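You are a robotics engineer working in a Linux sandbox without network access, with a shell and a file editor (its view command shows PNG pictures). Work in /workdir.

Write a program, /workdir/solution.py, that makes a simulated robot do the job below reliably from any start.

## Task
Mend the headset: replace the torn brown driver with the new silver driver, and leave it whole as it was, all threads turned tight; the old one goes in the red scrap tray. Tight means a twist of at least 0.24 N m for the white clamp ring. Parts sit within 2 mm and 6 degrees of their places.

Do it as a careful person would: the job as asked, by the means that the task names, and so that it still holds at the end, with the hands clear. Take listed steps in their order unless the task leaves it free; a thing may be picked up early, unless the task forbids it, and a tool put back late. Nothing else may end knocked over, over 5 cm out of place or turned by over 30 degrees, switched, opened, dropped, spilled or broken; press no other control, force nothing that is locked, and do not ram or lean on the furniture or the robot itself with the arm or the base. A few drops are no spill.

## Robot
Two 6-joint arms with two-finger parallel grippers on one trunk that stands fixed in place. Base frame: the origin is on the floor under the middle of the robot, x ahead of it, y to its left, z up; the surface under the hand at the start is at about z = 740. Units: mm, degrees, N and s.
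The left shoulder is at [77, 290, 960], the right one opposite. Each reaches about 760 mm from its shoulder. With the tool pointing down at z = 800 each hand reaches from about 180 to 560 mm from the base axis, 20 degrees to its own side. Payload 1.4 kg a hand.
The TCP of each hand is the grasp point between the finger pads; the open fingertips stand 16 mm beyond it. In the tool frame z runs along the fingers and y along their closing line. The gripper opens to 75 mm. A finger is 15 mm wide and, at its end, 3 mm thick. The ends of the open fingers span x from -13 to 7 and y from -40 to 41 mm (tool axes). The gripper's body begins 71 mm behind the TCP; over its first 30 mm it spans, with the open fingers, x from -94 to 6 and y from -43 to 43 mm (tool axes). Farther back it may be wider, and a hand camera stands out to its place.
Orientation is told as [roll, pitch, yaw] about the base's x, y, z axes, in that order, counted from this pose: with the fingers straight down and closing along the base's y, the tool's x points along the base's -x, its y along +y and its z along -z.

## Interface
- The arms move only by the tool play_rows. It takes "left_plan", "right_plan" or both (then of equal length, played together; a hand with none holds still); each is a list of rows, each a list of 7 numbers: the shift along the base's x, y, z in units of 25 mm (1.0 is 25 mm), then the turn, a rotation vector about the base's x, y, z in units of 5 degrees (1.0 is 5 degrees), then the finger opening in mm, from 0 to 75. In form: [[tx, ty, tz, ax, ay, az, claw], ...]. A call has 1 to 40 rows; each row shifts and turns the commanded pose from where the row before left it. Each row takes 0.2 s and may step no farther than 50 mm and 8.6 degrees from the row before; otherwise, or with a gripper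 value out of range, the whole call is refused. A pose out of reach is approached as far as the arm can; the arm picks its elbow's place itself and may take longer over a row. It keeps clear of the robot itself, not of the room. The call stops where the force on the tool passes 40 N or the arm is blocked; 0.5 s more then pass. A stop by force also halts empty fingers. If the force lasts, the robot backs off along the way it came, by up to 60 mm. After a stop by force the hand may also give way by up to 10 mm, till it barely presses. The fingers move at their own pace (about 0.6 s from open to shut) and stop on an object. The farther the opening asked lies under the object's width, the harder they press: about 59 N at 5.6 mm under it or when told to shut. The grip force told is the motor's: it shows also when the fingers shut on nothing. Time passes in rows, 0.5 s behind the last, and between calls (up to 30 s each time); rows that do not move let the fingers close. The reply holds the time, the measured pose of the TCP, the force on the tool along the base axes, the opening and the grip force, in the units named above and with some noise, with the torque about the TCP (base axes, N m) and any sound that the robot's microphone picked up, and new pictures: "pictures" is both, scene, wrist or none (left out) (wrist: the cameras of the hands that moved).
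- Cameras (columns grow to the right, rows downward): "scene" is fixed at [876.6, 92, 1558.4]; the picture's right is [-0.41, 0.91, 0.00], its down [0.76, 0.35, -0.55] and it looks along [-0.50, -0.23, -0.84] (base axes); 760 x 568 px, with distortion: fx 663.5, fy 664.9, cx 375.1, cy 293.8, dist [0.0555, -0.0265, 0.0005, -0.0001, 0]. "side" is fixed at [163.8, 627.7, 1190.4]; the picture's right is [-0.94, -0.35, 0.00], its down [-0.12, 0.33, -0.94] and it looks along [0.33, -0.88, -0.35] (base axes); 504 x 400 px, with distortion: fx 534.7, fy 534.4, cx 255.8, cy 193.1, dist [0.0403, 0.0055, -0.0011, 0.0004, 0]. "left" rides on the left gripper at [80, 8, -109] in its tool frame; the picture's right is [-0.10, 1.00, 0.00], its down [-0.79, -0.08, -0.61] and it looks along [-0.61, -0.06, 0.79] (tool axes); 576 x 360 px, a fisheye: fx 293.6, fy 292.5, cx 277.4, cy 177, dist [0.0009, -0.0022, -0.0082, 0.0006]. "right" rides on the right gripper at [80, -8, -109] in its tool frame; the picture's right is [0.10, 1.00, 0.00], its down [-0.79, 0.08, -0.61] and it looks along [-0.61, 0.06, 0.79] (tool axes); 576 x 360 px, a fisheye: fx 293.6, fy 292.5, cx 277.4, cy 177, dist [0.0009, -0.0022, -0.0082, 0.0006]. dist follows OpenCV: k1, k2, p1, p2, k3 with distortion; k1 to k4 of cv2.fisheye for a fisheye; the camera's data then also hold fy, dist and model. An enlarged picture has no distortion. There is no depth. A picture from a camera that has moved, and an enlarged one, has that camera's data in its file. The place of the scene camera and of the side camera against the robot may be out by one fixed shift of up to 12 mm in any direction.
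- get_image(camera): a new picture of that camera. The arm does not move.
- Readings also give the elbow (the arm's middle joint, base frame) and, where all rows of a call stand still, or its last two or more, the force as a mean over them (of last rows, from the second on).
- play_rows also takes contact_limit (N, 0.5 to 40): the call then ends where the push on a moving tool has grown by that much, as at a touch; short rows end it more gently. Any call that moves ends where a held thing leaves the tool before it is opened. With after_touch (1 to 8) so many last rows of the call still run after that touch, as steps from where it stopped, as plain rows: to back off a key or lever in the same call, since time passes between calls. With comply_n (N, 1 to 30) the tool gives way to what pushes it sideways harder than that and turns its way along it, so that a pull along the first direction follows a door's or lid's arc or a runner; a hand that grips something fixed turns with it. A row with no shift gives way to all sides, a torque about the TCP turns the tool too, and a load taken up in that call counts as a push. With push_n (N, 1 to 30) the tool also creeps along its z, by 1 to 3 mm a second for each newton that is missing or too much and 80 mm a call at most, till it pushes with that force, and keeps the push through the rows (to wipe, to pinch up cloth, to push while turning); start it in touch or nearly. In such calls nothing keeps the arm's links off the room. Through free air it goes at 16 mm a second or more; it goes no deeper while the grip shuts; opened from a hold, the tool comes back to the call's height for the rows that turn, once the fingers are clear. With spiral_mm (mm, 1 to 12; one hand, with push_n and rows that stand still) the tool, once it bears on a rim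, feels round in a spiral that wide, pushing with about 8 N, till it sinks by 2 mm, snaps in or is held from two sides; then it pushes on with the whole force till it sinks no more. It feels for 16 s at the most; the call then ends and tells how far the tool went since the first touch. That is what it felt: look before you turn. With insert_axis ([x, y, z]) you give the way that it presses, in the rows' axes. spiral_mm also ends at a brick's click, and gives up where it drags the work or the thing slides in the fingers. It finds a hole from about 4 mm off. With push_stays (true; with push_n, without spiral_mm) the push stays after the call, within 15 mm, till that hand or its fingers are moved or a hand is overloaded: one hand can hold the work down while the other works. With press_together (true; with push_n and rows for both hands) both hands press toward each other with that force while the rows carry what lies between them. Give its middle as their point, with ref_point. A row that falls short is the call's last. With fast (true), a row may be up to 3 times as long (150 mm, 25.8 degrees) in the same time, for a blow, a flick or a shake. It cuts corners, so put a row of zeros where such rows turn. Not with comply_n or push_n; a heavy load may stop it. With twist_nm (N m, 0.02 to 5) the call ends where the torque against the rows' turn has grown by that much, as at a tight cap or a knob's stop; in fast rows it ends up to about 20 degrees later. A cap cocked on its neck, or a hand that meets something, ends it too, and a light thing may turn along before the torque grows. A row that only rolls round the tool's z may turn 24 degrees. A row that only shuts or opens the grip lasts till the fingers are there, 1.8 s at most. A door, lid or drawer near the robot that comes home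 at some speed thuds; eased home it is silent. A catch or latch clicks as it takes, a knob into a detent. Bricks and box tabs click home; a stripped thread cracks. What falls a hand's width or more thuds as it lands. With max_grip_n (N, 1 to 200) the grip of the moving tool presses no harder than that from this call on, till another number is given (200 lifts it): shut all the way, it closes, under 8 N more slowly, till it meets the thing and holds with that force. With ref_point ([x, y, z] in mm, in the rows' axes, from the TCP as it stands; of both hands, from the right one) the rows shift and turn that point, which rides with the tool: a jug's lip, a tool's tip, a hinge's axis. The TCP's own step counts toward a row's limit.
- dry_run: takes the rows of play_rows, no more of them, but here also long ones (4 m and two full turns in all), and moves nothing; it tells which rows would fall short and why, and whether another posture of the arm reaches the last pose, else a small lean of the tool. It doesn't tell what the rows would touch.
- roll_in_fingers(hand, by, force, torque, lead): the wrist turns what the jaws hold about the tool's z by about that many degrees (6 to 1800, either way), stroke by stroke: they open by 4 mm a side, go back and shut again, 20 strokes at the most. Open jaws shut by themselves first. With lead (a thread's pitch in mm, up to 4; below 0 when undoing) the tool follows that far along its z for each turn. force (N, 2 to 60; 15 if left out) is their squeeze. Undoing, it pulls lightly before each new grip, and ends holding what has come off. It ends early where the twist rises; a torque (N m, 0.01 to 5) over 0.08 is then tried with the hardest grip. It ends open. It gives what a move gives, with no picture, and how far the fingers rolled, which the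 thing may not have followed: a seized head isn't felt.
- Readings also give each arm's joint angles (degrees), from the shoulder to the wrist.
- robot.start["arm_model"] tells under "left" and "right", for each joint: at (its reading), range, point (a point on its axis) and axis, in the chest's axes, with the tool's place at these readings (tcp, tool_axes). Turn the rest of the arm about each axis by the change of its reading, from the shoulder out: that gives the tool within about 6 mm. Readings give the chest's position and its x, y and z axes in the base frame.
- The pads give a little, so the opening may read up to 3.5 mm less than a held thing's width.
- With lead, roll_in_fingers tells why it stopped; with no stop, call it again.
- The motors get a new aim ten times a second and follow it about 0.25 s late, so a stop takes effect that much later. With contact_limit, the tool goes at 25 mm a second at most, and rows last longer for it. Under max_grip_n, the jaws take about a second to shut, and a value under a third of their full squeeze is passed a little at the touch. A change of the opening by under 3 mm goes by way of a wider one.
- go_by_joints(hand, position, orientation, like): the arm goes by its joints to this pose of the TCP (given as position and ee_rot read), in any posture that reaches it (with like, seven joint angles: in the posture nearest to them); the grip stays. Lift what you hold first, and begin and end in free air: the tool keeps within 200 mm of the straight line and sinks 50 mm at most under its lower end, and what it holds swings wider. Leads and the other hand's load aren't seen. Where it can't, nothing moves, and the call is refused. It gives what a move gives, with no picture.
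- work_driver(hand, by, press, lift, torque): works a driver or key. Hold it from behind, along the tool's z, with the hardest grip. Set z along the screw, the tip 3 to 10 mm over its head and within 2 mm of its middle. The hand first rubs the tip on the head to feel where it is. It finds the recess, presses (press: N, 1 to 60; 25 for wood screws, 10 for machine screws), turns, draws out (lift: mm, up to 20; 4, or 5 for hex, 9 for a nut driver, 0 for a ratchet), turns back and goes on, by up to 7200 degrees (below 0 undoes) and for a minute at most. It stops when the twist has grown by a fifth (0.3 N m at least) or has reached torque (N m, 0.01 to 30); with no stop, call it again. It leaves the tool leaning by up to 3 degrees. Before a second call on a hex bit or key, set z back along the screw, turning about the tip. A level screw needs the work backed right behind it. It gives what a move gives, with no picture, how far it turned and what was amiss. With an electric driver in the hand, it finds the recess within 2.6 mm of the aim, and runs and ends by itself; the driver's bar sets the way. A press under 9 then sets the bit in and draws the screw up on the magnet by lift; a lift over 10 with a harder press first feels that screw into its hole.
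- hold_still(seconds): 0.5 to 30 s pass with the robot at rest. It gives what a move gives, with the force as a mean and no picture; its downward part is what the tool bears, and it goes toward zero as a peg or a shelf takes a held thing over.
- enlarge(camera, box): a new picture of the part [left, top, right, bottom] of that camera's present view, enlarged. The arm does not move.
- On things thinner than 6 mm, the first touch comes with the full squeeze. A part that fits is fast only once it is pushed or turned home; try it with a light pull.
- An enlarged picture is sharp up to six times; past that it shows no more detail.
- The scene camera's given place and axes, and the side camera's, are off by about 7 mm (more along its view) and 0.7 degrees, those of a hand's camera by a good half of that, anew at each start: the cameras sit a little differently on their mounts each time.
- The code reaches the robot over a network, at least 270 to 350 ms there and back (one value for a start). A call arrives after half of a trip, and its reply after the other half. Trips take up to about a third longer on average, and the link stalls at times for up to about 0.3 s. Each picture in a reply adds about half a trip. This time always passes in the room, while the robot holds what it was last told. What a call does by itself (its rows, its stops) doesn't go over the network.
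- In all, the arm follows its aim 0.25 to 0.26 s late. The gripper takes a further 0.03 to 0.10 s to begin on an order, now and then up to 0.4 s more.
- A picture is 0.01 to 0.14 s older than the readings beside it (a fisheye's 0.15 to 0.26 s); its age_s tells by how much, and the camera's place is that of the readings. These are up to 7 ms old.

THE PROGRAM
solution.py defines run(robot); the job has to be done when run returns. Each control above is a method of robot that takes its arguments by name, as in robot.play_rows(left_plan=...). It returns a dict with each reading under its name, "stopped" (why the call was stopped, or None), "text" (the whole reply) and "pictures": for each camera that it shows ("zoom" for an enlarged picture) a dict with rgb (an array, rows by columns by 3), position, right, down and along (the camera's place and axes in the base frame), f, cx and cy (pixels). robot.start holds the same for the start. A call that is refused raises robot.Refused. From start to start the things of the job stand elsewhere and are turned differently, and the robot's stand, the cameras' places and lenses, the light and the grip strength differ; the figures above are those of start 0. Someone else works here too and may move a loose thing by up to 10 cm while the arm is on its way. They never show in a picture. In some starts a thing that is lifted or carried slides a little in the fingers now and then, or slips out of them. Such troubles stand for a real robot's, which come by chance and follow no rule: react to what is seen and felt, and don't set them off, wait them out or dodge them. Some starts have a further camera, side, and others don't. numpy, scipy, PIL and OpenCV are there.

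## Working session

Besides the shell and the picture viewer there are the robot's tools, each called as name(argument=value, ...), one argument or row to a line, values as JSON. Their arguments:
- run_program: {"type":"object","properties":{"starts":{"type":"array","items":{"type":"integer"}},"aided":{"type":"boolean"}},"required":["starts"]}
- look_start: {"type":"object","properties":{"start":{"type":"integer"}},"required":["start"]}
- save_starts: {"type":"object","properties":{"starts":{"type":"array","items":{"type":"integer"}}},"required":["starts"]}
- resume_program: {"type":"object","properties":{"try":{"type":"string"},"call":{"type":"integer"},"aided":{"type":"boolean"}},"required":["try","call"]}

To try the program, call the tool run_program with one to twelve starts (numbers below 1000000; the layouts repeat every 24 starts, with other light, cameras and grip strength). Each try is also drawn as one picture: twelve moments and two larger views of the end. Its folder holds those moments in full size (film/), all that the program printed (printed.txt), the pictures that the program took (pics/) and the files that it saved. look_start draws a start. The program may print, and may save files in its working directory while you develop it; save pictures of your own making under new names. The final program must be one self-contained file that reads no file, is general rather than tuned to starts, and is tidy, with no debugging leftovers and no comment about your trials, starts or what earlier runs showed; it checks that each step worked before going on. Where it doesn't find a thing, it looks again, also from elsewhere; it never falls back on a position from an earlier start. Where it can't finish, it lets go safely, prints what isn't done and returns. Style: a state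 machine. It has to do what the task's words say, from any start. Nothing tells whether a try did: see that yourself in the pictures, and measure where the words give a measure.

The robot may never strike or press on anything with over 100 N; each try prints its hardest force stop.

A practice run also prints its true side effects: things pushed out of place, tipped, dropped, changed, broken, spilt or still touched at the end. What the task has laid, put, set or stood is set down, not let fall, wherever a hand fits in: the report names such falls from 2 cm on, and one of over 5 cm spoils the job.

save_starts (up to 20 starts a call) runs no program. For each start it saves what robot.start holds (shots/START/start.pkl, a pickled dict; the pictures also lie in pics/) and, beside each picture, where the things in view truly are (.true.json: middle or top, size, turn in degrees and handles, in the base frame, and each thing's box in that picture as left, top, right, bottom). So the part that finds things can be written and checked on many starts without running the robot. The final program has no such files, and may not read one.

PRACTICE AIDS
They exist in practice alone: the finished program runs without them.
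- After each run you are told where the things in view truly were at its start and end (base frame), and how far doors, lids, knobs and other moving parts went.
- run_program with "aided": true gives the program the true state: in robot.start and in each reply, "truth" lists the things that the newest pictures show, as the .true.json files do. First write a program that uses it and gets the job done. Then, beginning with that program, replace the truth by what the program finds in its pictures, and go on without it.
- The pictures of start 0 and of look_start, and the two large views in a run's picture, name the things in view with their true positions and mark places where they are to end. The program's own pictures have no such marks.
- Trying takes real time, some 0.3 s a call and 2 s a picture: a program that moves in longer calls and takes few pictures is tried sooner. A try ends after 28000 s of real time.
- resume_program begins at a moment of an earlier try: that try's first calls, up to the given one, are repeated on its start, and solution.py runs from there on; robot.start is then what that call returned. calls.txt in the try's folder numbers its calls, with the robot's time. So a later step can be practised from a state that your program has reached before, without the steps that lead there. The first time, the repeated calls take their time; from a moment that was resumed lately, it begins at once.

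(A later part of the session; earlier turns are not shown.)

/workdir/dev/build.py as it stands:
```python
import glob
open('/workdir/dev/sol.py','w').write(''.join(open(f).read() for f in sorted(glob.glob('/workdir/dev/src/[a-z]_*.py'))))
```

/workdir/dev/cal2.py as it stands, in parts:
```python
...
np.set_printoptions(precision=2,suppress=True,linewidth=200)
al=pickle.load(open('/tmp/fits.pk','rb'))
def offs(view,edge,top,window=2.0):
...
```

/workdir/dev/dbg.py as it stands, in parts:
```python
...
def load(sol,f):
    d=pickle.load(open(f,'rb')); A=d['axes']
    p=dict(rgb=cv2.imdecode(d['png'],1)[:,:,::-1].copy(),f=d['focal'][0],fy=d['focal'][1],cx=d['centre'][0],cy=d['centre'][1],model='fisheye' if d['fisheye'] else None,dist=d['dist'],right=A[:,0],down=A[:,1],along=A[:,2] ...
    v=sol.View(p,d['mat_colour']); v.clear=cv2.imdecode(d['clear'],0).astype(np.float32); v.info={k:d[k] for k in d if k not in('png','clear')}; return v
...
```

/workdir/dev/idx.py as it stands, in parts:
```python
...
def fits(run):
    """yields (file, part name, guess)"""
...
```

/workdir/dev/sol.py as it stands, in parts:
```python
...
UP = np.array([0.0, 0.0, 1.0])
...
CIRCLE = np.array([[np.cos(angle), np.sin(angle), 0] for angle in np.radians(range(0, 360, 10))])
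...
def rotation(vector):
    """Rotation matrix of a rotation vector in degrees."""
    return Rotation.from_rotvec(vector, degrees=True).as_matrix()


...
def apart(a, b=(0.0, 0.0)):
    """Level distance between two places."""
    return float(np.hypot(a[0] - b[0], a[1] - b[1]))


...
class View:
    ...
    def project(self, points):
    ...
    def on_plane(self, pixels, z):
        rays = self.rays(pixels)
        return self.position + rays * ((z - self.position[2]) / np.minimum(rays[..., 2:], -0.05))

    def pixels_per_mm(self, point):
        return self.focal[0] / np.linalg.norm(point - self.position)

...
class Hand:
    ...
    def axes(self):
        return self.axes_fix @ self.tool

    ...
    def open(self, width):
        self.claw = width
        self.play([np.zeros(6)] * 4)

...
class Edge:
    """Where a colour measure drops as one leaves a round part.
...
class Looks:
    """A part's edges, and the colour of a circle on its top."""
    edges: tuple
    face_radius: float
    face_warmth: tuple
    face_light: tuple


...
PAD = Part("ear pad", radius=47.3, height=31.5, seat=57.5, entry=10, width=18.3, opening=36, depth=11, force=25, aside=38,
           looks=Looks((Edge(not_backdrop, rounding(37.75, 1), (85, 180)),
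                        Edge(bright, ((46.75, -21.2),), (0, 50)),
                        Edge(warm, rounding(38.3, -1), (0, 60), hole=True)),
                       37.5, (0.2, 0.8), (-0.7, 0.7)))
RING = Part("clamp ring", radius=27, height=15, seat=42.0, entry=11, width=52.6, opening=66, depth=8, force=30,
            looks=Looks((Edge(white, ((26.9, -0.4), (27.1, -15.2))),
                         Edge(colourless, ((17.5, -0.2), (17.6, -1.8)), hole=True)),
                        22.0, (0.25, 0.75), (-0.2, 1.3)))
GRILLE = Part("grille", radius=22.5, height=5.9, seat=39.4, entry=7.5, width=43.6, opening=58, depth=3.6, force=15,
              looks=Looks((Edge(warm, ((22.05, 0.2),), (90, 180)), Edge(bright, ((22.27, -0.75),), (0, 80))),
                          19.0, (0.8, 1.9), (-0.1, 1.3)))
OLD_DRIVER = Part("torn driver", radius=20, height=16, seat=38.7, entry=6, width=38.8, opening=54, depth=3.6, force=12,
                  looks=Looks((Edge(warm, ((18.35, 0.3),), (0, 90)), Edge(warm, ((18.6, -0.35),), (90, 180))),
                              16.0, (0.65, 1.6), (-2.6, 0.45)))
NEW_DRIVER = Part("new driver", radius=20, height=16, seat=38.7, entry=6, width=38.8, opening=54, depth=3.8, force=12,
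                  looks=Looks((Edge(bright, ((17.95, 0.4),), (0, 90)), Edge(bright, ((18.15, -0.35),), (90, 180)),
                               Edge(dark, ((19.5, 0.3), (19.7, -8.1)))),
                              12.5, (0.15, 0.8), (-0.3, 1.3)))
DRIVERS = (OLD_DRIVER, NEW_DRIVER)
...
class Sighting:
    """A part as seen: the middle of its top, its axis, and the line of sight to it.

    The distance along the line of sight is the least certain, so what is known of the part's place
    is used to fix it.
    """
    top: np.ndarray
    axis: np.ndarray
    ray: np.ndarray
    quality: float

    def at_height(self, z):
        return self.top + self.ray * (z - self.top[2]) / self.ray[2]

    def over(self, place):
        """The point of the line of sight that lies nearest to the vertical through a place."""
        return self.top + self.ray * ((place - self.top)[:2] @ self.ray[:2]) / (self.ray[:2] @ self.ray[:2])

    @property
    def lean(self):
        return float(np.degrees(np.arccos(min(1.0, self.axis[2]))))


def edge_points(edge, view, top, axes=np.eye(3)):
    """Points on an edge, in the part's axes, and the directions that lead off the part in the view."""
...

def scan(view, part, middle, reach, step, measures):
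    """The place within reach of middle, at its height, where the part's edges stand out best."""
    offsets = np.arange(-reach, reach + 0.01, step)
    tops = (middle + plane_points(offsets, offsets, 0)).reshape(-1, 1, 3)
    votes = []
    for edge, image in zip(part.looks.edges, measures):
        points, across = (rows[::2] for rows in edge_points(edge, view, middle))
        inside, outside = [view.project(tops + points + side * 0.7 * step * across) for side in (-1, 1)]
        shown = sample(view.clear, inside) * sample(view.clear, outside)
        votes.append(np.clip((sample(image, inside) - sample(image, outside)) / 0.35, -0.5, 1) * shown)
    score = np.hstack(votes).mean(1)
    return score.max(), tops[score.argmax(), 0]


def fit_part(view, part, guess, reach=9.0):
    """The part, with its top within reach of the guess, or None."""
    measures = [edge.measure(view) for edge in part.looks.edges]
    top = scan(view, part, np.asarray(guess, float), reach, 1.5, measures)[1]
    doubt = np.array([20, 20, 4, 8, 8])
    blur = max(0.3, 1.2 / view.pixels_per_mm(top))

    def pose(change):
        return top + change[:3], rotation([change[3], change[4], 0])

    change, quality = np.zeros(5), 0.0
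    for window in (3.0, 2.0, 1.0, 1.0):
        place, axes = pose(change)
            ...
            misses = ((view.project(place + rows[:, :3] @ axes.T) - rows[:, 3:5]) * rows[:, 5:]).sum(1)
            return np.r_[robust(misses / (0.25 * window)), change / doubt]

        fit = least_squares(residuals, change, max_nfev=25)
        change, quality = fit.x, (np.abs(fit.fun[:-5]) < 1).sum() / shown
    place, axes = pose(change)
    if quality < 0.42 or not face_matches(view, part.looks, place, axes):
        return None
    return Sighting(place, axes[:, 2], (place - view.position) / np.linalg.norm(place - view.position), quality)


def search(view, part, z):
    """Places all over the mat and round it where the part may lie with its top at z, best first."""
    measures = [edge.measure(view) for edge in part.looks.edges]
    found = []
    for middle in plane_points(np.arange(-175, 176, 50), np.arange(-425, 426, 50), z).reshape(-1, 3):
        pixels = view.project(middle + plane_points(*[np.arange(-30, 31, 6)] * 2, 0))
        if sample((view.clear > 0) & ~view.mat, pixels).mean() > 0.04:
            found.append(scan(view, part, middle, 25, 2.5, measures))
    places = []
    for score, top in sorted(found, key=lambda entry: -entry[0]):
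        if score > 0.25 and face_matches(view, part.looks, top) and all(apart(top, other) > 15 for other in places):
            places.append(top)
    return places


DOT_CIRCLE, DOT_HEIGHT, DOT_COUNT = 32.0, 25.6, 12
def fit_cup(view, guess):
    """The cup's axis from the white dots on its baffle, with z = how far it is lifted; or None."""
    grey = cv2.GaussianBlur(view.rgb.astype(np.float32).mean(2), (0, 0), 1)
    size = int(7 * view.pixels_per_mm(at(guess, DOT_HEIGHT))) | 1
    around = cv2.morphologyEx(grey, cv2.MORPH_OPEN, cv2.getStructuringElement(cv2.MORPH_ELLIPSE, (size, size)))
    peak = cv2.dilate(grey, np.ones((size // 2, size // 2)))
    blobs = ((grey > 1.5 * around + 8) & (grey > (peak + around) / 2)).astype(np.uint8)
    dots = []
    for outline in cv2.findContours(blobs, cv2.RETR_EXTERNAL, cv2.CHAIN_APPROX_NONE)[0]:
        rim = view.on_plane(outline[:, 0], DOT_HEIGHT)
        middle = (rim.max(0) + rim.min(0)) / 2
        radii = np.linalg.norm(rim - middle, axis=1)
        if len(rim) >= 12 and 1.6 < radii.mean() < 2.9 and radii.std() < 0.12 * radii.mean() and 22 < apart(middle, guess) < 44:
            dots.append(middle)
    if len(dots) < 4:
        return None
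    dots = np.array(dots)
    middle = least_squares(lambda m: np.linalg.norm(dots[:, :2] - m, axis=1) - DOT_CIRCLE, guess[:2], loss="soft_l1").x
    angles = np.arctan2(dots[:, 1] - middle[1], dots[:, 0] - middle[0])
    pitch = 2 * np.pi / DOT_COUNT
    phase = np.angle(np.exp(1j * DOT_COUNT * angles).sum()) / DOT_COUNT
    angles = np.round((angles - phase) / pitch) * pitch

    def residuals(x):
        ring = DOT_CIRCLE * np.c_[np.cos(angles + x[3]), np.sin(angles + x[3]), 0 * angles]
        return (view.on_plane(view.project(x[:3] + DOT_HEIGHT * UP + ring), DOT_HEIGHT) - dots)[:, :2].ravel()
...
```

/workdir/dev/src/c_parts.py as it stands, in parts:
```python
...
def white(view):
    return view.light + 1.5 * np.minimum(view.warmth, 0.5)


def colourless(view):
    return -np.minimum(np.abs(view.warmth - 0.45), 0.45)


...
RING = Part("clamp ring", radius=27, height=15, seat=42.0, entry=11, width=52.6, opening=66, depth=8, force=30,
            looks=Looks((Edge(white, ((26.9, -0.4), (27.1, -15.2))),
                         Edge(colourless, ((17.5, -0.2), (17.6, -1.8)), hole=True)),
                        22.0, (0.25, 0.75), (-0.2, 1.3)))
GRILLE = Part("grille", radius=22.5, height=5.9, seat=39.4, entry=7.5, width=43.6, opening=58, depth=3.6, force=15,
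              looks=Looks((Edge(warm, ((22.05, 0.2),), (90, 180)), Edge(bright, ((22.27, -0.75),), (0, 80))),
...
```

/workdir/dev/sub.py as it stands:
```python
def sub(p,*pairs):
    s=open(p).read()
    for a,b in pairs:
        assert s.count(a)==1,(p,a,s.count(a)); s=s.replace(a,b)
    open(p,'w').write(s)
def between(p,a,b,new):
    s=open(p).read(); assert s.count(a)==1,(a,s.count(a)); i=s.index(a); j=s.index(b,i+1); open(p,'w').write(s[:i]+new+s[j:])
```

```bash
cd /workdir/dev; cat sub.py; python3 - <<'E'
from sub import *
P='src/c_parts.py'
sub(P,('''    """A part's edges, and the colour of a circle on its top."""
    edges: tuple
    face_radius: float
    face_warmth: tuple
    face_light: tuple
''','''    """A part's edges and the colour of a circle on its top; fine edges, if any, serve to measure it."""
    edges: tuple
    face_radius: float
    face_warmth: tuple
    face_light: tuple
    fine_edges: tuple = ()
'''),
('''                              12.5, (0.15, 0.8), (-0.3, 1.3)))''',
'''                              12.5, (0.15, 0.8), (-0.3, 1.3),
                              (Edge(bright, ((18.27, -0.35),), (90, 180)), Edge(dark, ((8.95, -1.3),), (0, 70)),
                               Edge(bright, ((8.95, -1.3),), (115, 180)))))'''),
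('''def scan(view, part, middle, reach, step, measures):
    """The place within reach of middle, at its height, where the part's edges stand out best."""''',
'''def scan(view, edges, middle, reach, step, measures):
    """The place within reach of middle, at its height, where these edges stand out best."""'''),
('''    for edge, image in zip(part.looks.edges, measures):
        points, across = (rows''','''    for edge, image in zip(edges, measures):
        points, across = (rows'''),
('''    measures = [edge.measure(view) for edge in part.looks.edges]
    top = scan(view, part, np.asarray(guess, float), reach, 1.5, measures)[1]
''','''    if part is GRILLE:
        return fit_grille(view, guess, reach)
    edges = part.looks.edges + part.looks.fine_edges
    top = scan(view, edges, np.asarray(guess, float), reach, 1.5, [edge.measure(view) for edge in edges])[1]
    edges = part.looks.fine_edges or edges
    measures = [edge.measure(view) for edge in edges]
'''),
('''        for edge, image in zip(part.looks.edges, measures):
            points, across = edge_points(edge, view, place, axes)''','''        for edge, image in zip(edges, measures):
            points, across = edge_points(edge, view, place, axes)'''),
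('''    return Sighting(place, axes[:, 2], (place - view.position) / np.linalg.norm(place - view.position), quality)
''','''    return Sighting(place, axes[:, 2], place - view.position, quality)


def round_marks(view, mask, z, radii, roundness):
    """Middles of the mask's round patches, taken to lie at height z, with a radius in this range."""
    marks = []
    for outline in cv2.findContours(mask.astype(np.uint8), cv2.RETR_LIST, cv2.CHAIN_APPROX_NONE)[0]:
        rim = view.on_plane(outline[:, 0], z)
        middle = (rim.max(0) + rim.min(0)) / 2
        spokes = np.linalg.norm(rim - middle, axis=1)
        if len(rim) >= 12 and radii[0] < spokes.mean() < radii[1] and spokes.std() < roundness * spokes.mean():
            marks.append(middle)
    return np.reshape(marks, (-1, 3))


GRILLE_HOLES = np.vstack([np.zeros(3), 6.43 * CIRCLE[::6], 12.66 * CIRCLE[::3]])


def fit_grille(view, guess, reach):
    """The grille from the pattern of its holes, or None."""
    face = cv2.medianBlur(view.rgb, int(10 * view.pixels_per_mm(guess)) | 1)
    unlike = np.abs(np.log((cv2.GaussianBlur(view.rgb, (0, 0), 1) + 8.0) / (face + 8.0))).max(2) > 0.2
    holes = round_marks(view, unlike, guess[2], (1.1, 3.0), 0.2)
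    middles = [hole for hole in holes if apart(hole, guess) < reach + 5]
    if len(holes) < 12 or not middles:
        return None

    def misses(pose):
        points = pose[:3] + GRILLE_HOLES @ (rotation([*pose[3:5], 0]) @ rotation(pose[5] * UP)).T
        gaps = view.on_plane(view.project(points), guess[2])[:, None, :2] - holes[:, :2]
        return gaps[np.arange(len(points)), np.linalg.norm(gaps, axis=2).argmin(1)].ravel()

    poses = sorted(([*middle, 0, 0, turn] for middle in middles for turn in range(0, 60, 6)),
                   key=lambda pose: np.abs(misses(np.array(pose))).sum())
    fit = min((least_squares(misses, pose, loss="cauchy", f_scale=0.3) for pose in poses[:4]), key=lambda fit: fit.cost)
    quality = np.mean(np.hypot(fit.fun[::2], fit.fun[1::2]) < 0.4)
    return Sighting(fit.x[:3], rotation([*fit.x[3:5], 0])[:, 2], fit.x[:3] - view.position, quality) if quality > 0.6 else None
'''),
('found.append(scan(view, part, middle, 25, 2.5, measures))','found.append(scan(view, part.looks.edges, middle, 25, 2.5, measures))'),
('''    quality: float

    def at_height''','''    quality: float

    def __post_init__(self):
        self.ray = self.ray / np.linalg.norm(self.ray)

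    def at_height'''),
)
between(P,'    blobs = ((grey > 1.5 * around','    middle = least_squares(lambda m:','''    marks = round_marks(view, (grey > 1.5 * around + 8) & (grey > (peak + around) / 2), DOT_HEIGHT, (1.6, 2.9), 0.12)
    dots = np.array([mark for mark in marks if 22 < apart(mark, guess) < 44])
    if len(dots) < 4:
        return None
''')
E
python3 build.py; sed -n '/^def fit_cup/,/^TRAY_HALF/p' sol.py; cat > ev.py <<'E'
import sol,dbg,pickle,sys,time,numpy as np
from sol import *
np.set_printoptions(precision=1,suppress=True,linewidth=200)
al=pickle.load(open('/tmp/fits.pk','rb')); P={p.name:p for p in (PAD,RING,GRILLE,OLD_DRIVER,NEW_DRIVER)}
for f,n,g in al:
    if n!=sys.argv[1]: continue
    v=dbg.load(sol,f); t=time.time(); s=fit_part(v,P[n],g); ray=g-v.position; el=np.degrees(np.arcsin(-ray[2]/np.linalg.norm(ray)))
    print(f[14:-4].replace('_start','s'),f'el={el:.0f} w={v.info["opening"]:.0f}',g,*(('d',s.top-g,f'lean={s.lean:.1f} q={s.quality:.2f}') if s else ('None',)),f'{time.time()-t:.1f}s' if time.time()-t>1 else '')
E
python3 ev.py 'new driver'
```

```text
def sub(p,*pairs):
    s=open(p).read()
    for a,b in pairs:
        assert s.count(a)==1,(p,a,s.count(a)); s=s.replace(a,b)
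    open(p,'w').write(s)
def between(p,a,b,new):
    s=open(p).read(); assert s.count(a)==1,(a,s.count(a)); i=s.index(a); j=s.index(b,i+1); open(p,'w').write(s[:i]+new+s[j:])
def fit_cup(view, guess):
    """The cup's axis from the white dots on its baffle, with z = how far it is lifted; or None."""
    grey = cv2.GaussianBlur(view.rgb.astype(np.float32).mean(2), (0, 0), 1)
    size = int(7 * view.pixels_per_mm(at(guess, DOT_HEIGHT))) | 1
    around = cv2.morphologyEx(grey, cv2.MORPH_OPEN, cv2.getStructuringElement(cv2.MORPH_ELLIPSE, (size, size)))
    peak = cv2.dilate(grey, np.ones((size // 2, size // 2)))
    marks = round_marks(view, (grey > 1.5 * around + 8) & (grey > (peak + around) / 2), DOT_HEIGHT, (1.6, 2.9), 0.12)
    dots = np.array([mark for mark in marks if 22 < apart(mark, guess) < 44])
    if len(dots) < 4:
        return None
    middle = least_squares(lambda m: np.linalg.norm(dots[:, :2] - m, axis=1) - DOT_CIRCLE, guess[:2], loss="soft_l1").x
    angles = np.arctan2(dots[:, 1] - middle[1], dots[:, 0] - middle[0])
    pitch = 2 * np.pi / DOT_COUNT
    phase = np.angle(np.exp(1j * DOT_COUNT * angles).sum()) / DOT_COUNT
    angles = np.round((angles - phase) / pitch) * pitch

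    def residuals(x):
        ring = DOT_CIRCLE * np.c_[np.cos(angles + x[3]), np.sin(angles + x[3]), 0 * angles]
        return (view.on_plane(view.project(x[:3] + DOT_HEIGHT * UP + ring), DOT_HEIGHT) - dots)[:, :2].ravel()

    fit = least_squares(residuals, [*middle, 0, phase], loss="soft_l1", f_scale=0.2, x_scale=[1, 1, 1, 0.03])
    return fit.x[:3] if np.median(np.abs(fit.fun)) < 0.4 else None


TRAY_HALF, TRAY_HEIGHT, TRAY_FLOOR = np.array([55.0, 42.5]), 22.0, 4.0
038s0/v0404z el=32 w=75 [ -12.5 -147.5   16. ] d [0.2 3.7 2.8] lean=2.6 q=0.53 
038s0/v0408z el=48 w=54 [ -10.1 -149.    16. ] d [-0.4 -0.2  0.9] lean=0.9 q=0.93 
038s0/v0409z el=48 w=54 [  -9.7 -150.1   16. ] d [-0.7  0.9  1. ] lean=1.0 q=0.94 
038s0/v0417z el=43 w=54 [  -9.6 -150.2   16. ] d [-1.1  0.9 -0.2] lean=0.1 q=0.94 
038s0/v0427z el=39 w=39 [ -10.6 -149.5   16. ] d [-0.7 -0.9 -0.7] lean=0.7 q=1.00 
038s0/v0434z el=49 w=54 [ -10.6 -149.5   16. ] d [-0.6 -0.5  1.6] lean=0.9 q=0.94 
038s0/v0435z el=48 w=54 [ -10.1 -151.4   16. ] d [-0.9  1.2  1.3] lean=1.2 q=0.94 
038s0/v0443z el=44 w=54 [ -10.  -151.5   16. ] d [-1.5  1.6 -0.2] lean=0.1 q=0.91 
038s0/v0452z el=39 w=39 [ -11.4 -150.    16. ] d [ 0.2 -0.2 -0.8] lean=0.2 q=1.00 
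038s0/v0459z el=38 w=39 [66.9 27.1 72.2] d [ 0.4 -0.6 -0.8] lean=1.5 q=1.00 
038s0/v0466z el=39 w=39 [62.4 30.3 49.8] d [-3.4  1.3  1.8] lean=0.5 q=1.00 
038s0/v0499z el=51 w=75 [61.8 30.1 39.7] d [-0.1  0.1 -0.5] lean=0.1 q=1.00 
038s2/v0413z el=29 w=75 [  55.  -257.5   16. ] d [0.4 3.  2.8] lean=1.2 q=0.58 
038s2/v0420z el=37 w=54 [  55.4 -259.9   16. ] d [-2.   1.4  0.4] lean=0.3 q=0.99 
038s2/v0421z el=37 w=54 [  54.3 -258.9   16. ] d [-1.   0.4  0.6] lean=0.3 q=1.00 
038s2/v0429z el=29 w=54 [  54.5 -259.    16. ] d [-0.8  0.6  0. ] lean=0.2 q=0.99 
038s2/v0438z el=22 w=39 [  54.4 -258.6   16. ] d [ 0.9 -0.4 -0.8] lean=0.4 q=0.98 
038s2/v0473z el=54 w=54 [-27.  -19.8  16. ] d [1.  0.7 0.4] lean=2.3 q=0.87 
038s2/v0474z el=54 w=54 [-26.7 -19.4  16. ] d [0.7 0.2 0.3] lean=2.3 q=0.89 
038s2/v0480z el=50 w=54 [-26.7 -19.4  16. ] d [ 0.5 -0.1 -0.1] lean=1.3 q=0.96 
038s2/v0490z el=45 w=39 [-26.5 -18.3  16. ] d [-0.5 -2.  -0.8] lean=0.6 q=0.88 
038s2/v0496z el=44 w=39 [56.6 25.  67. ] d [ 0.6 -1.7 -0.3] lean=1.6 q=0.92 
038s2/v0506z el=45 w=39 [62.4 30.5 49.4] d [-0.4  1.4  1. ] lean=0.4 q=0.91 
038s2/v0526z el=52 w=75 [61.7 30.7 39.7] d [0.1 1.7 0.9] lean=7.2 q=0.89 
038s2/v0530z el=52 w=45 [61.6 30.6 39.7] d [0.1 1.8 0.9] lean=7.1 q=0.88 
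038s2/v0536z el=49 w=45 [61.6 30.4 39.7] d [0.1 1.6 0.5] lean=7.5 q=0.92 
038s2/v0545z el=46 w=39 [62.1 30.5 38.2] d [-0.8  0.5  0.9] lean=6.5 q=0.98 
038s2/v0552z el=52 w=75 [61.6 30.6 39.7] d [-0.5  1.5  1. ] lean=6.8 q=0.90 
038s2/v0556z el=52 w=75 [61.6 30.6 39.7] d [-0.5  1.6  1. ] lean=6.8 q=0.89 
038s2/v0560z el=52 w=45 [61.6 30.7 39.7] d [-0.4  1.6  1. ] lean=6.5 q=0.88 
038s2/v0568z el=49 w=45 [61.6 30.5 39.7] d [-0.5  1.3  0.5] lean=6.9 q=0.90 
038s2/v0579z el=45 w=39 [60.8 31.6 38.7] d [ 0.6 -1.2  0.3] lean=6.5 q=1.00 
038s2/v0586z el=53 w=75 [61.8 30.7 39.7] d [-0.6  1.3  1. ] lean=5.7 q=0.90 
038s2/v0590z el=52 w=75 [61.7 30.8 39.7] d [-0.6  1.2  0.9] lean=5.6 q=0.90 
038s2/v0594z el=52 w=45 [61.7 30.8 39.7] d [-0.5  1.5  1. ] lean=5.3 q=0.93 
038s2/v0603z el=50 w=45 [61.7 30.5 39.7] d [-0.5  1.1  0.5] lean=6.0 q=0.90 
038s2/v0612z el=46 w=38 [60.9 31.4 38.7] d [ 0.5 -0.7  0.4] lean=5.5 q=0.95 
038s2/v0647z el=54 w=54 [ -3.6 212.   16. ] d [-0.9  2.4  0.1] lean=0.6 q=0.96 
038s2/v0648z el=55 w=54 [ -5.  214.6  16. ] d [ 0.5 -0.2  0.2] lean=0.5 q=0.96 
038s2/v0654z el=50 w=54 [ -5.  214.5  16. ] d [ 0.5 -0.4 -0.2] lean=0.2 q=0.98 
038s2/v0663z el=46 w=39 [ -5.2 214.5  16. ] d [ 0.5 -0.8 -0.7] lean=0.2 q=1.00 
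038s2/v0669z el=46 w=38 [65.7 29.8 63.4] d [-0.2 -0.5 -2.6] lean=1.5 q=0.87 
038s2/v0692z el=54 w=54 [-20.8 -19.6  16. ] d [0.  0.7 0.4] lean=2.5 q=0.87 
038s2/v0693z el=54 w=54 [-21.5 -19.2  16. ] d [0.8 0.4 0.6] lean=2.4 q=0.86 
038s2/v0701z el=50 w=54 [-21.4 -19.3  16. ] d [ 0.4 -0.2 -0.3] lean=1.2 q=0.96 
038s2/v0710z el=47 w=39 [-21.4 -18.3  16. ] d [-0.5 -2.  -0.9] lean=0.7 q=0.89 
038s2/v0716z el=45 w=39 [58.  26.9 66.7] d [ 0.8 -1.7 -0.5] lean=2.1 q=0.88 
038s2/v0724z el=46 w=39 [61.8 31.5 49.4] d [-1.7  6.2  4.3] lean=0.6 q=0.95 
038s2/v0750z el=52 w=74 [61.6 30.9 39.7] d [-1.   1.7  1. ] lean=9.7 q=0.90 
038s2/v0754z el=52 w=46 [61.7 30.7 39.7] d [-1.   1.9  0.9] lean=9.7 q=0.88 
038s2/v0758z el=48 w=46 [61.7 30.8 39.7] d [-1.   1.5  0.6] lean=9.9 q=0.96 
038s2/v0772z el=46 w=39 [61.1 30.7 38.2] d [-1.4  0.7  0.9] lean=12.0 q=0.99 
038s2/v0779z el=52 w=75 [62.  30.8 39.7] d [-2.4  2.   1.1] lean=13.0 q=0.89 
038s2/v0783z el=53 w=75 [62.  30.9 39.7] d [-2.3  1.9  1.3] lean=13.0 q=0.88 
038s2/v0787z el=52 w=45 [62.  30.8 39.7] d [-2.4  2.2  1.2] lean=13.0 q=0.89 
038s2/v0792z el=48 w=45 [62.  30.7 39.7] d [-2.4  1.7  0.7] lean=13.0 q=0.92 
038s2/v0799z el=52 w=75 [62.  30.8 39.7] d [-2.3  1.9  1.1] lean=13.0 q=0.88 
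038s2/v0803z el=52 w=75 [62.  30.9 39.7] d [-2.4  1.9  1.1] lean=12.9 q=0.88 
038s2/v0807z el=52 w=45 [62.  30.7 39.7] d [-2.3  2.2  1.2] lean=13.1 q=0.87 
038s2/v0811z el=49 w=45 [62.  30.7 39.7] d [-2.3  1.7  0.8] lean=13.1 q=0.89 
038s2/v0819z el=53 w=75 [62.  30.8 39.7] d [-2.4  1.9  1.1] lean=12.9 q=0.88 
038s2/v0823z el=52 w=75 [61.9 30.9 39.7] d [-2.3  1.9  1.2] lean=13.0 q=0.88 
038s2/v0827z el=52 w=45 [61.9 30.8 39.7] d [-2.3  2.1  1.2] lean=13.0 q=0.89 
038s2/v0832z el=48 w=45 [62.  30.6 39.7] d [-2.4  1.8  0.7] lean=13.0 q=0.91 
038s2/v0842z el=45 w=39 [59.5 30.  37. ] d [0.1 0.9 2.2] lean=12.8 q=1.00 
038s9/v0535z el=29 w=75 [ 130.  -197.5   16. ] d [ 17.5 -15.   -8.8] lean=5.1 q=0.51 
038s9/v0541z el=33 w=54 [ 133.2 -198.7   16. ] d [-1.9 -0.1 -0.2] lean=0.1 q=0.97 
038s9/v0545z el=33 w=54 [ 131.5 -198.6   16. ] d [-0.2 -0.3 -0.4] lean=0.3 q=0.84 
038s9/v0551z el=26 w=54 [ 131.3 -198.8   16. ] d [-0.4 -0.1 -0.1] lean=0.7 q=0.90 
038s9/v0578z el=33 w=54 [ 131.6 -198.5   16. ] d [-0.3 -0.3 -0.1] lean=0.2 q=0.98 
038s9/v0582z el=33 w=54 [ 131.6 -198.7   16. ] d [-0.6 -0.3 -0. ] lean=0.4 q=0.87 
038s9/v0589z el=24 w=54 [ 131.5 -198.7   16. ] d [ 0.1  0.1 -0. ] lean=0.4 q=0.88 
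038s9/v0597z el=18 w=39 [ 132.  -198.2   16. ] d [ 1.5  1.4 -0.3] lean=1.0 q=0.80 
038s9/v0631z el=52 w=54 [-19.6 -43.5  16. ] d [ 0.3 -0.2  0.1] lean=0.4 q=1.00 
038s9/v0632z el=52 w=54 [-20.4 -43.3  16. ] d [ 1.2 -0.3  0.5] lean=0.4 q=1.00 
038s9/v0640z el=47 w=54 [-20.  -43.5  16. ] d [ 0.9 -0.4 -0.1] lean=0.2 q=1.00 
038s9/v0649z el=44 w=39 [-20.5 -43.3  16. ] d [ 1.7 -1.4 -0.6] lean=0.1 q=1.00 
038s9/v0655z el=42 w=39 [64.3 25.7 69.7] d [ 0.2  0.2 -0.4] lean=1.1 q=1.00 
038s9/v0663z el=43 w=39 [63.7 31.2 49.3] d [-2.5  1.   1.1] lean=0.6 q=0.99 
038s9/v0691z el=49 w=75 [63.6 30.3 39.7] d [-0.  -0.1 -0.9] lean=0.1 q=1.00 
```

```bash
cd /workdir/dev; python3 - <<'E'
from sub import *
sub('src/c_parts.py',('''    edges = part.looks.edges + part.looks.fine_edges
    top = scan(view, edges, np.asarray(guess, float), reach, 1.5, [edge.measure(view) for edge in edges])[1]
    edges = part.looks.fine_edges or edges
''','''    fine_edges = part.looks.fine_edges if np.linalg.norm(guess - view.position) < 200 else ()
    edges = part.looks.edges + fine_edges
    top = scan(view, edges, guess, reach, 1.5, [edge.measure(view) for edge in edges])[1]
    edges = fine_edges or edges
'''),('fine edges, if any, serve to measure it.','fine edges, if any, serve from close by.'))
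E
python3 build.py; python3 ev.py grille | awk '{print}' | cut -c1-110 | awk 'NR%2==0 || /None/'; python3 ev.py 'clamp ring' | cut -c1-110| awk 'NR%3==0 || /None/'
```

```text
037s0/v0374z el=48 w=58 [64.  28.6 40.4] d [-0.8  0.1 -0.5] lean=0.1 q=1.00 
037s4/v0464z el=49 w=58 [64.2 28.8 40.4] d [-0.6  0.2 -0.4] lean=0.1 q=1.00 
037s4/v0482z el=43 w=43 [64.3 28.6 39.4] d [-0.6 -0.1  0.6] lean=0.1 q=1.00 
038s0/v0266z el=47 w=59 [61.6 29.9 40.4] d [-0.4  0.2 -0.5] lean=0.1 q=1.00 
038s0/v0504z el=54 w=58 [ 59.1 204.7   5.9] d [-1.1  0.3 -0.2] lean=0.1 q=1.00 
038s0/v0513z el=48 w=58 [ 57.8 205.    5.9] d [ 0.2 -0.  -0.1] lean=0.1 q=1.00 
038s0/v0529z el=44 w=43 [59.8 30.8 67.7] d [ 0.2 -0.1 -0.1] lean=0.6 q=1.00 
038s0/v0558z el=53 w=58 [-28.4 -43.7   5.9] d [ 0.3 -0.2 -0.2] lean=0.2 q=1.00 
038s0/v0573z el=44 w=43 [-28.3 -43.8   5.9] d [-0.3 -0.2  0.1] lean=0.2 q=1.00 
038s0/v0586z el=44 w=43 [60.9 31.  52.7] d [-0. -0.  0.] lean=0.6 q=1.00 
038s0/v0629z el=50 w=58 [61.8 30.1 40.4] d [ 3.4 -1.6  2.5] lean=9.8 q=1.00 
038s0/v0644z el=43 w=43 [61.9 30.1 44.3] d [ 2.8 -1.5 -1.2] lean=10.1 q=1.00 
038s0/v0683z el=51 w=63 [ 30.2 221.1   5.9] d [ 0.3  0.  -0.2] lean=0.2 q=1.00 
038s0/v0701z el=44 w=43 [ 30.3 221.1   5.9] d [-0.1 -0.4  0.1] lean=0.1 q=1.00 
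038s0/v0714z el=44 w=43 [60.5 28.  51.7] d [ 0.  -0.   0.1] lean=0.3 q=1.00 
038s0/v0772z el=52 w=58 [-28.3 -44.2   5.9] d [ 3.5 -4.  -0.2] lean=0.2 q=1.00 
038s0/v0781z el=47 w=58 [-25.  -48.1   5.9] d [ 0.2 -0.1  0. ] lean=0.2 q=1.00 
038s0/v0797z el=44 w=43 [63.2 23.8 71.7] d [ 0.2  0.  -0.1] lean=0.9 q=1.00 
038s0/v0832z el=45 w=43 [61.  28.9 66.1] d [ 2.5 -1.2 -0. ] lean=0.3 q=1.00 
038s0/v0868z el=53 w=58 [ -3.7 -52.3   5.9] d [-0.8 -0.1 -0.3] lean=0.1 q=1.00 
038s0/v0875z el=48 w=58 [ -4.7 -52.3   5.9] d [0.  0.  0.1] lean=0.2 q=1.00 
038s0/v0892z el=43 w=44 [63.9 25.9 70.5] d [-0.1  0.2  0.2] lean=1.0 q=1.00 
038s0/v0921z el=51 w=75 [62.8 30.2 40.4] d [ 1.  -0.6 -0.5] lean=0.3 q=1.00 
038s2/v0260z el=49 w=58 [62.3 29.4 40.4] d [ 0.3 -0.1 -0.4] lean=0.1 q=1.00 
038s9/v0387z el=50 w=57 [63.7 30.5 40.4] d [-0.7 -0.2 -0.4] lean=0.0 q=1.00 
038s9/v0402z el=43 w=44 [63.6 30.  39.4] d [-0.3 -0.4  0.6] lean=0.2 q=1.00 
038s9/v0697z el=52 w=59 [ 59.2 204.6   5.9] d [ 0.4  0.  -0.2] lean=0.2 q=1.00 
038s9/v0716z el=45 w=44 [ 59.1 204.5   5.9] d [0.1 0.5 0.1] lean=0.1 q=1.00 
038s9/v0724z el=53 w=58 [ 58.9 204.9   5.9] d [ 0.3  0.1 -0.2] lean=0.1 q=1.00 
038s9/v0740z el=44 w=43 [ 58.9 204.9   5.9] d [ 0.5 -1.5 -0.2] lean=0.1 q=1.00 
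038s9/v0755z el=44 w=43 [62.  28.8 52.8] d [ 0.1 -0.1  0. ] lean=0.2 q=1.00 
038s9/v0778z el=52 w=59 [-27.7 -37.5   5.9] d [ 0.2 -0.1 -0. ] lean=0.3 q=1.00 
038s9/v0794z el=44 w=43 [-27.8 -37.6   5.9] d [-0.3 -1.2  0.2] lean=0.3 q=1.00 
038s9/v0809z el=43 w=43 [63.7 30.5 51.9] d [-0.   0.   0.2] lean=0.6 q=1.00 
038s9/v0845z el=44 w=43 [62.2 29.7 50.6] d [-0.6  0.2  0.8] lean=4.1 q=1.00 
038s9/v0873z el=44 w=43 [63.5 29.5 51.7] d [ 4.2 -1.4 -1.4] lean=6.6 q=1.00 
038s9/v0905z el=52 w=59 [-25.6 -38.7   5.9] d [0.2 0.  0. ] lean=0.4 q=1.00 
038s9/v0920z el=43 w=43 [-25.7 -38.7   5.9] d [ 0.2 -0.6  0. ] lean=0.2 q=1.00 
038s9/v0936z el=42 w=43 [65.8 30.1 51.7] d [0.2 0.1 0. ] lean=1.0 q=1.00 
038s9/v0973z el=43 w=43 [62.6 28.7 52.8] d [ 0.1 -0.1  0. ] lean=3.3 q=1.00 
038s9/v1003z el=53 w=59 [-101.2 -148.8    5.9] d [ 0.2 -0.2 -0.2] lean=0.0 q=1.00 
038s9/v1005z el=27 w=59 [  27.5 -250.     5.9] None 
038s9/v1016z el=54 w=59 [-100.7 -148.2    5.9] d [-0.3 -0.8 -0.3] lean=0.1 q=1.00 
038s9/v1025z el=53 w=59 [-101.1 -149.     5.9] d [ 0.4 -0.2  0. ] lean=0.3 q=1.00 
038s9/v1044z el=44 w=43 [-101.3 -148.7    5.9] d [0.3 0.1 0.1] lean=0.1 q=1.00 
038s9/v1052z el=53 w=58 [ -99.6 -149.9    5.9] d [ 0.3 -0.2 -0.2] lean=0.1 q=1.00 
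038s9/v1068z el=44 w=43 [ -99.6 -149.7    5.9] d [-0.4 -0.8 -0. ] lean=0.2 q=1.00 
037s0/v0147z el=52 w=68 [62.9 29.5 43. ] d [-0.1 -0.6  0.9] lean=0.5 q=1.00 
037s0/v0237z el=50 w=68 [62.1 29.8 43. ] d [ 0.2 -0.6  2.7] lean=0.7 q=1.00 
037s0/v0315z el=50 w=69 [64.1 28.7 43. ] d [ 0.7 -0.4  2.3] lean=0.7 q=1.00 
037s4/v0238z el=50 w=68 [64.  28.3 43. ] d [-0.1 -0.4 -0.7] lean=0.5 q=0.99 
037s4/v0327z el=49 w=68 [64.1 28.4 43. ] d [-0.  -0.6  1.5] lean=0.6 q=0.99 
037s4/v0414z el=51 w=68 [64.3 28.8 43. ] d [0.7 0.1 2.3] lean=0.6 q=0.99 
038s0/v0092z el=51 w=66 [64.3 28.  43. ] d [-0.1 -0.7 -0.8] lean=0.2 q=1.00 
038s0/v0160z el=51 w=66 [62.  29.3 43. ] d [-0.  -0.5  1.2] lean=0.5 q=1.00 
038s0/v0211z el=48 w=66 [61.5 30.1 43. ] d [0.1 0.1 2.4] lean=0.8 q=1.00 
038s0/v0927z el=52 w=66 [-45.6 227.7  15. ] d [ 0.1 -0.1 -0.1] lean=0.1 q=0.81 
038s0/v0950z el=43 w=53 [60.8 28.4 76.4] d [-0.2  0.2 -0.2] lean=1.0 q=0.44 
038s0/v0988z el=50 w=66 [62.3 30.5 43. ] d [0.3 0.4 2.3] lean=0.9 q=0.99 
038s0/v1067z el=51 w=66 [62.8 31.1 43. ] d [0.4 0.5 0.2] lean=0.5 q=0.99 
038s2/v0091z el=53 w=66 [61.7 28.8 43. ] d [-0.6 -0.3 -0.9] lean=0.6 q=0.99 
038s2/v0157z el=52 w=66 [62.6 29.4 43. ] d [-0.5 -0.3  1.2] lean=0.7 q=0.99 
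038s2/v0207z el=49 w=66 [62.4 29.6 43. ] d [ 0.1 -0.1  2.4] lean=0.6 q=1.00 
038s9/v0248z el=50 w=66 [64.1 30.4 43. ] d [-0.1 -0.8 -0.3] lean=0.4 q=1.00 
038s9/v0315z el=50 w=66 [63.9 30.3 43. ] d [-0.1 -0.7  1.8] lean=0.4 q=0.99 
038s9/v0354z el=41 w=52 [63.7 30.4 45.5] d [ 0.5 -0.6 -0.6] lean=0.3 q=1.00 
```

```bash
cd /workdir/dev; python3 - <<'E'
from sub import *
sub('src/c_parts.py',('''    return view.light + 1.5 * np.minimum(view.warmth, 0.5)


def colourless(view):
    return -np.minimum(np.abs(view.warmth - 0.45), 0.45)
''','''    return view.light - 1.5 * np.abs(view.warmth - 0.5)
'''),('Edge(colourless,','Edge(white,'),('seat=39.4, entry=7.5','seat=39.9, entry=7.5'))
E
python3 build.py; python3 ev.py 'clamp ring' | cut -c1-110| awk 'NR%3==0 || /None/ || /q=0.[0-8]/';  python3 ev.py 'torn driver' | cut -c1-110| awk 'NR%5==0 || /None/ || /q=0.[0-7]/'; python3 ev.py 'ear pad' | cut -c1-110| awk 'NR%3==0 || /None/'
```

```text
037s0/v0089z el=52 w=69 [63.6 29.2 43. ] d [-0.2 -0.5  0.1] lean=0.3 q=0.83 
037s0/v0116z el=51 w=68 [62.5 29.5 43. ] d [-0.1 -0.5  0.6] lean=0.5 q=0.83 
037s0/v0147z el=52 w=68 [62.9 29.5 43. ] d [-0.1 -0.5  1.1] lean=0.6 q=0.83 
037s0/v0176z el=51 w=68 [62.7 29.6 43. ] d [-0.1 -0.5  1.6] lean=0.5 q=0.83 
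037s0/v0205z el=51 w=68 [62.7 29.7 43. ] d [-0.1 -0.5  2.4] lean=0.7 q=0.84 
037s0/v0237z el=50 w=68 [62.1 29.8 43. ] d [ 0.3 -0.6  2.8] lean=0.7 q=0.84 
037s0/v0261z el=52 w=68 [63.2 31.8 43. ] d [-0.2 -0.5  2.9] lean=0.7 q=0.83 
037s0/v0286z el=49 w=68 [64.4 28.2 43. ] d [-0.1 -0.3  2.7] lean=0.8 q=0.85 
037s0/v0315z el=50 w=69 [64.1 28.7 43. ] d [ 0.7 -0.4  2.3] lean=1.0 q=0.98 
037s0/v0321z el=48 w=69 [64.1 28.7 43. ] d [ 0.9 -0.5  2.4] lean=0.9 q=0.84 
037s4/v0238z el=50 w=68 [64.  28.3 43. ] d [-0.  -0.3 -0.4] lean=0.7 q=0.82 
037s4/v0298z el=49 w=68 [64.3 28.4 43. ] d [-0.1 -0.7  0.7] lean=0.6 q=0.83 
037s4/v0327z el=49 w=68 [64.1 28.4 43. ] d [ 0.  -0.6  1.5] lean=0.7 q=0.81 
037s4/v0414z el=51 w=68 [64.3 28.8 43. ] d [0.7 0.1 2.5] lean=0.8 q=0.85 
037s4/v0419z el=48 w=68 [64.3 28.8 43. ] d [0.8 0.1 2.4] lean=0.7 q=0.85 
037s4/v0431z el=43 w=53 [64.4 29.1 46. ] d [ 0.9 -0.9 -1.1] lean=0.3 q=0.81 
038s0/v0092z el=51 w=66 [64.3 28.  43. ] d [-0.1 -0.7 -0.5] lean=0.1 q=0.84 
038s0/v0114z el=50 w=66 [63.1 28.7 43. ] d [-0.1 -0.5  0.2] lean=0.4 q=0.83 
038s0/v0137z el=51 w=66 [62.3 29.  43. ] d [-0.1 -0.5  0.7] lean=0.5 q=0.83 
038s0/v0160z el=51 w=66 [62.  29.3 43. ] d [-0.  -0.5  1.3] lean=0.4 q=0.84 
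038s0/v0183z el=51 w=67 [62.  29.3 43. ] d [-0.1 -0.4  1.9] lean=0.5 q=0.84 
038s0/v0205z el=51 w=66 [61.6 30.  43. ] d [ 0.1 -0.1  2.4] lean=0.7 q=0.85 
038s0/v0211z el=48 w=66 [61.5 30.1 43. ] d [0.1 0.  2.4] lean=1.0 q=0.88 
038s0/v0926z el=53 w=66 [-48.4 227.8  15. ] d [ 2.8 -0.1 -0.2] lean=0.1 q=0.79 
038s0/v0927z el=52 w=66 [-45.6 227.7  15. ] d [ 0.1 -0.1 -0.2] lean=0.1 q=0.81 
038s0/v0934z el=48 w=66 [-45.6 227.6  15. ] d [-0.2  0.1  0.1] lean=0.0 q=0.78 
038s0/v0944z el=43 w=53 [-45.7 227.7  15. ] d [-0.3 -1.1  0.1] lean=0.2 q=0.82 
038s0/v0950z el=43 w=53 [60.8 28.4 76.4] d [-0.2  0.2 -0.2] lean=1.2 q=0.83 
038s0/v0958z el=42 w=53 [63.  28.3 62.6] d [-0.2  0.1 -0.3] lean=0.8 q=0.82 
038s0/v0988z el=50 w=66 [62.3 30.5 43. ] d [0.3 0.5 2.3] lean=0.7 q=0.86 
038s0/v1014z el=51 w=66 [61.9 31.4 43. ] d [0.3 0.4 1.8] lean=0.7 q=0.89 
038s0/v1040z el=51 w=66 [62.3 31.3 43. ] d [0.4 0.6 0.9] lean=0.5 q=0.83 
038s0/v1067z el=51 w=66 [62.8 31.1 43. ] d [0.4 0.5 0.2] lean=0.5 q=0.86 
038s0/v1105z el=51 w=66 [63. 31. 43.] d [0.3 0.5 0. ] lean=0.4 q=0.82 
038s0/v1141z el=51 w=75 [64.  28.6 43. ] d [ 0.2 -0.1 -0.3] lean=0.5 q=0.81 
038s2/v0091z el=53 w=66 [61.7 28.8 43. ] d [-0.5 -0.2 -0.7] lean=0.7 q=0.81 
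038s2/v0113z el=51 w=66 [62.5 29.4 43. ] d [-0.5 -0.3 -0.1] lean=0.6 q=0.87 
038s2/v0134z el=52 w=66 [62.5 29.5 43. ] d [-0.6 -0.2  0.5] lean=0.6 q=0.82 
038s2/v0157z el=52 w=66 [62.6 29.4 43. ] d [-0.5 -0.3  1.2] lean=0.8 q=0.86 
038s2/v0178z el=52 w=66 [62.2 29.3 43. ] d [-0.5 -0.3  1.8] lean=0.8 q=0.83 
038s2/v0199z el=52 w=66 [62.3 29.7 43. ] d [ 0.2 -0.3  2.5] lean=0.7 q=0.86 
038s2/v0207z el=49 w=66 [62.4 29.6 43. ] d [ 0.1 -0.1  2.4] lean=0.6 q=0.85 
038s2/v0218z el=44 w=53 [62.5 29.6 45.5] d [-0.5 -0.7 -0.4] lean=0.4 q=0.87 
038s9/v0226z el=49 w=66 [64.3 30.4 43. ] d [-0.1 -0.8 -0.7] lean=0.4 q=0.86 
038s9/v0248z el=50 w=66 [64.1 30.4 43. ] d [-0.1 -1.  -0.4] lean=0.4 q=1.00 
038s9/v0315z el=50 w=66 [63.9 30.3 43. ] d [-0.1 -0.8  1.7] lean=0.5 q=0.97 
038s9/v0354z el=41 w=52 [63.7 30.4 45.5] d [ 0.7 -0.6 -0.6] lean=0.2 q=0.85 
037s0/v0470z el=53 w=54 [ -4.2 -27.3  16. ] d [0.2 0.3 0.4] lean=3.6 q=0.83 
037s0/v0478z el=48 w=54 [ -3.8 -26.7  16. ] d [-0.8 -1.3  1.9] lean=2.2 q=0.79 
037s0/v0505z el=49 w=54 [ -4.3 -27.3  16. ] d [-0.3 -0.4  1.5] lean=2.5 q=0.79 
037s0/v0542z el=42 w=39 [ -4.3 -26.8  16. ] d [-1.5 -1.4  2.1] lean=1.2 q=0.94 
037s0/v0554z el=53 w=54 [ -4.6 -27.2  16. ] d [0.2 0.4 0.2] lean=3.6 q=0.74 
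037s0/v0580z el=53 w=54 [ -3.9 -26.7  16. ] d [-0.6 -0.2  0.4] lean=3.7 q=0.79 
037s0/v0581z el=53 w=54 [ -4.3 -26.6  16. ] d [-0.4 -0.2  0.6] lean=3.6 q=0.78 
037s0/v0608z el=52 w=54 [ -4.1 -26.5  16. ] d [-1.6  0.5  0.8] lean=3.4 q=0.79 
037s0/v0609z el=52 w=54 [ -5.4 -25.5  16. ] d [ 0.2 -0.1 -0.5] lean=1.6 q=0.72 
037s0/v0637z el=53 w=54 [ -4.9 -25.7  16. ] d [-1.  -0.2  1. ] lean=3.4 q=0.79 
037s0/v0638z el=53 w=54 [ -5.5 -25.3  16. ] d [-0.3 -0.5  0.9] lean=3.5 q=0.76 
037s0/v0646z el=48 w=54 [ -5.4 -25.3  16. ] d [-0.5 -1.1  1.4] lean=2.7 q=0.83 
037s0/v0685z el=69 w=75 [ -12.5 -320.    20. ] None 
037s0/v0708z el=53 w=75 [ -77.5 -320.    20. ] None 
037s0/v0735z el=68 w=75 [ -12.5 -320.    20. ] None 
037s0/v0760z el=69 w=75 [ -12.5 -320.    20. ] None 
037s0/v0781z el=25 w=74 [ -15.  -322.5   20. ] None 
037s0/v0782z el=25 w=74 [ -65.  -322.5   20. ] None 
037s0/v0787z el=69 w=75 [ -12.5 -320.    20. ] None 
037s0/v0806z el=60 w=75 [ -72.5 -300.    20. ] None 
037s0/v0813z el=69 w=75 [ -12.5 -320.    20. ] None 
037s0/v0838z el=68 w=75 [ -12.5 -320.    20. ] None 
037s0/v0863z el=69 w=75 [ -12.5 -320.    20. ] None 
037s4/v0531z el=45 w=38 [64.5 28.8 38.7] d [ 0.1 -0.6  0.3] lean=0.8 q=0.98 
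037s4/v0566z el=48 w=54 [ -6.2 -34.5  16. ] d [ 0.2  0.3 -0.3] lean=1.7 q=0.76 
037s4/v0589z el=47 w=54 [ -6.1 -34.6  16. ] d [-2.1 -3.1  4.6] lean=0.9 q=0.88 
037s4/v0646z el=25 w=75 [-117.5   57.5   20. ] d [ -4.8 -22.8   7.1] lean=5.4 q=0.57 
037s4/v0673z el=25 w=75 [-117.5   57.5   20. ] d [ -6.2 -31.7  12.3] lean=2.0 q=0.56 
037s4/v0690z el=40 w=75 [ 145. -240.   20.] None 
037s4/v0701z el=25 w=75 [-117.5   57.5   20. ] d [ -6.6 -32.7  13.1] lean=1.4 q=0.57 
037s4/v0728z el=25 w=75 [-117.5   57.5   20. ] d [ -4.8 -22.7   7.1] lean=4.0 q=0.47 
037s4/v0755z el=25 w=75 [-117.5   57.5   20. ] d [ -6.7 -32.6  12.7] lean=1.9 q=0.57 
037s4/v0774z el=29 w=75 [  72.5 -302.5   20. ] None 
037s4/v0783z el=25 w=75 [-117.5   57.5   20. ] d [ -5.6 -28.6  10.2] lean=3.7 q=0.57 
037s4/v0810z el=25 w=75 [-117.5   57.5   20. ] d [ -5.8 -28.2  10.5] lean=3.9 q=0.56 
037s4/v0837z el=25 w=75 [-117.5   57.5   20. ] d [ -5.5 -27.1   9.5] lean=4.2 q=0.54 
038s0/v0325z el=44 w=39 [61.7 30.3 38.7] d [-0.7  0.1  0.8] lean=2.1 q=0.91 
038s0/v0358z el=54 w=54 [-34.7 -21.   16. ] d [-1.   0.2  0.7] lean=3.6 q=0.76 
038s0/v0359z el=54 w=54 [-35.4 -20.3  16. ] d [-0.2 -0.3  0.4] lean=3.9 q=0.75 
038s2/v0310z el=52 w=45 [62.1 29.9 39.7] d [-0.2  0.3 -0.6] lean=0.3 q=0.99 
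038s2/v0371z el=44 w=54 [-35.6 -28.2  16. ] d [-1.5  0.3  1.5] lean=2.5 q=0.90 
038s9/v0490z el=54 w=54 [-100.1 -140.1   16. ] d [-2.1  1.2 -0.5] lean=1.5 q=0.78 
037s0/v0044z el=48 w=40 [62.4 30.1 58.5] d [ 0.2 -0.5  0.6] lean=0.4 q=0.67 
037s4/v0013z el=43 w=75 [62.5 30.  57.5] d [-0.5  0.9  1.4] lean=0.6 q=0.71 
037s4/v0044z el=44 w=41 [63.9 29.5 58.5] d [-1.3  0.9  0.8] lean=0.4 q=0.63 
037s4/v0080z el=39 w=18 [64.4 31.9 57.5] d [-0.7  0.9  0.5] lean=0.5 q=0.66 
037s4/v0162z el=48 w=42 [72.  24.5 58.5] d [-8.1  4.5 -0.6] lean=0.2 q=0.65 
037s4/v0204z el=38 w=18 [65.  28.4 57.5] d [-1.1  1.1  1.7] lean=0.6 q=0.66 
038s0/v0043z el=48 w=36 [62.4 30.3 58.5] d [ 1.5 -1.5  0.7] lean=0.5 q=0.65 
038s0/v1146z el=51 w=36 [-84.9 124.7  31.5] None 
038s0/v1155z el=51 w=36 [-90.3 172.9  31.5] d [ 0.1 -0.  -0.1] lean=0.4 q=0.99 
038s0/v1179z el=39 w=18 [63.5 26.3 90.8] d [-0.1 -0.   0.7] lean=0.6 q=0.73 
038s2/v0013z el=46 w=75 [62.5 32.5 57.5] d [ 0.7 -2.7 -0.1] lean=0.8 q=0.66 
038s2/v0046z el=46 w=37 [62.4 28.5 58.5] d [-0.   1.2  0.1] lean=0.4 q=0.63 
038s5/v0017z el=50 w=42 [63.2 30.2 58.5] d [-1.   0.2 -0.2] lean=0.7 q=0.54 
038s5/v0055z el=40 w=18 [63.3 28.4 57.5] d [-0.   0.5  0.6] lean=0.9 q=0.58 
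038s5/v0137z el=48 w=42 [71.6 19.  58.5] d [-5.6  5.1  8.1] lean=5.3 q=0.51 
038s5/v0204z el=48 w=42 [72.3 18.6 58.5] d [-6.3  5.4  8.1] lean=5.4 q=0.51 
038s9/v0017z el=48 w=42 [63.2 30.3 58.5] d [-0.8  0.2 -0.7] lean=0.4 q=0.57 
038s9/v0069z el=43 w=37 [63.7 29.  58.5] d [-0.2 -0.1 -1.1] lean=0.5 q=0.55 
038s9/v0153z el=47 w=43 [64.  31.7 58.5] d [ 0.  -0.6 -0.7] lean=0.4 q=0.53 
038s9/v0196z el=39 w=18 [65.5 30.  57.5] d [-0.7  0.8  1.1] lean=1.1 q=0.51 
```

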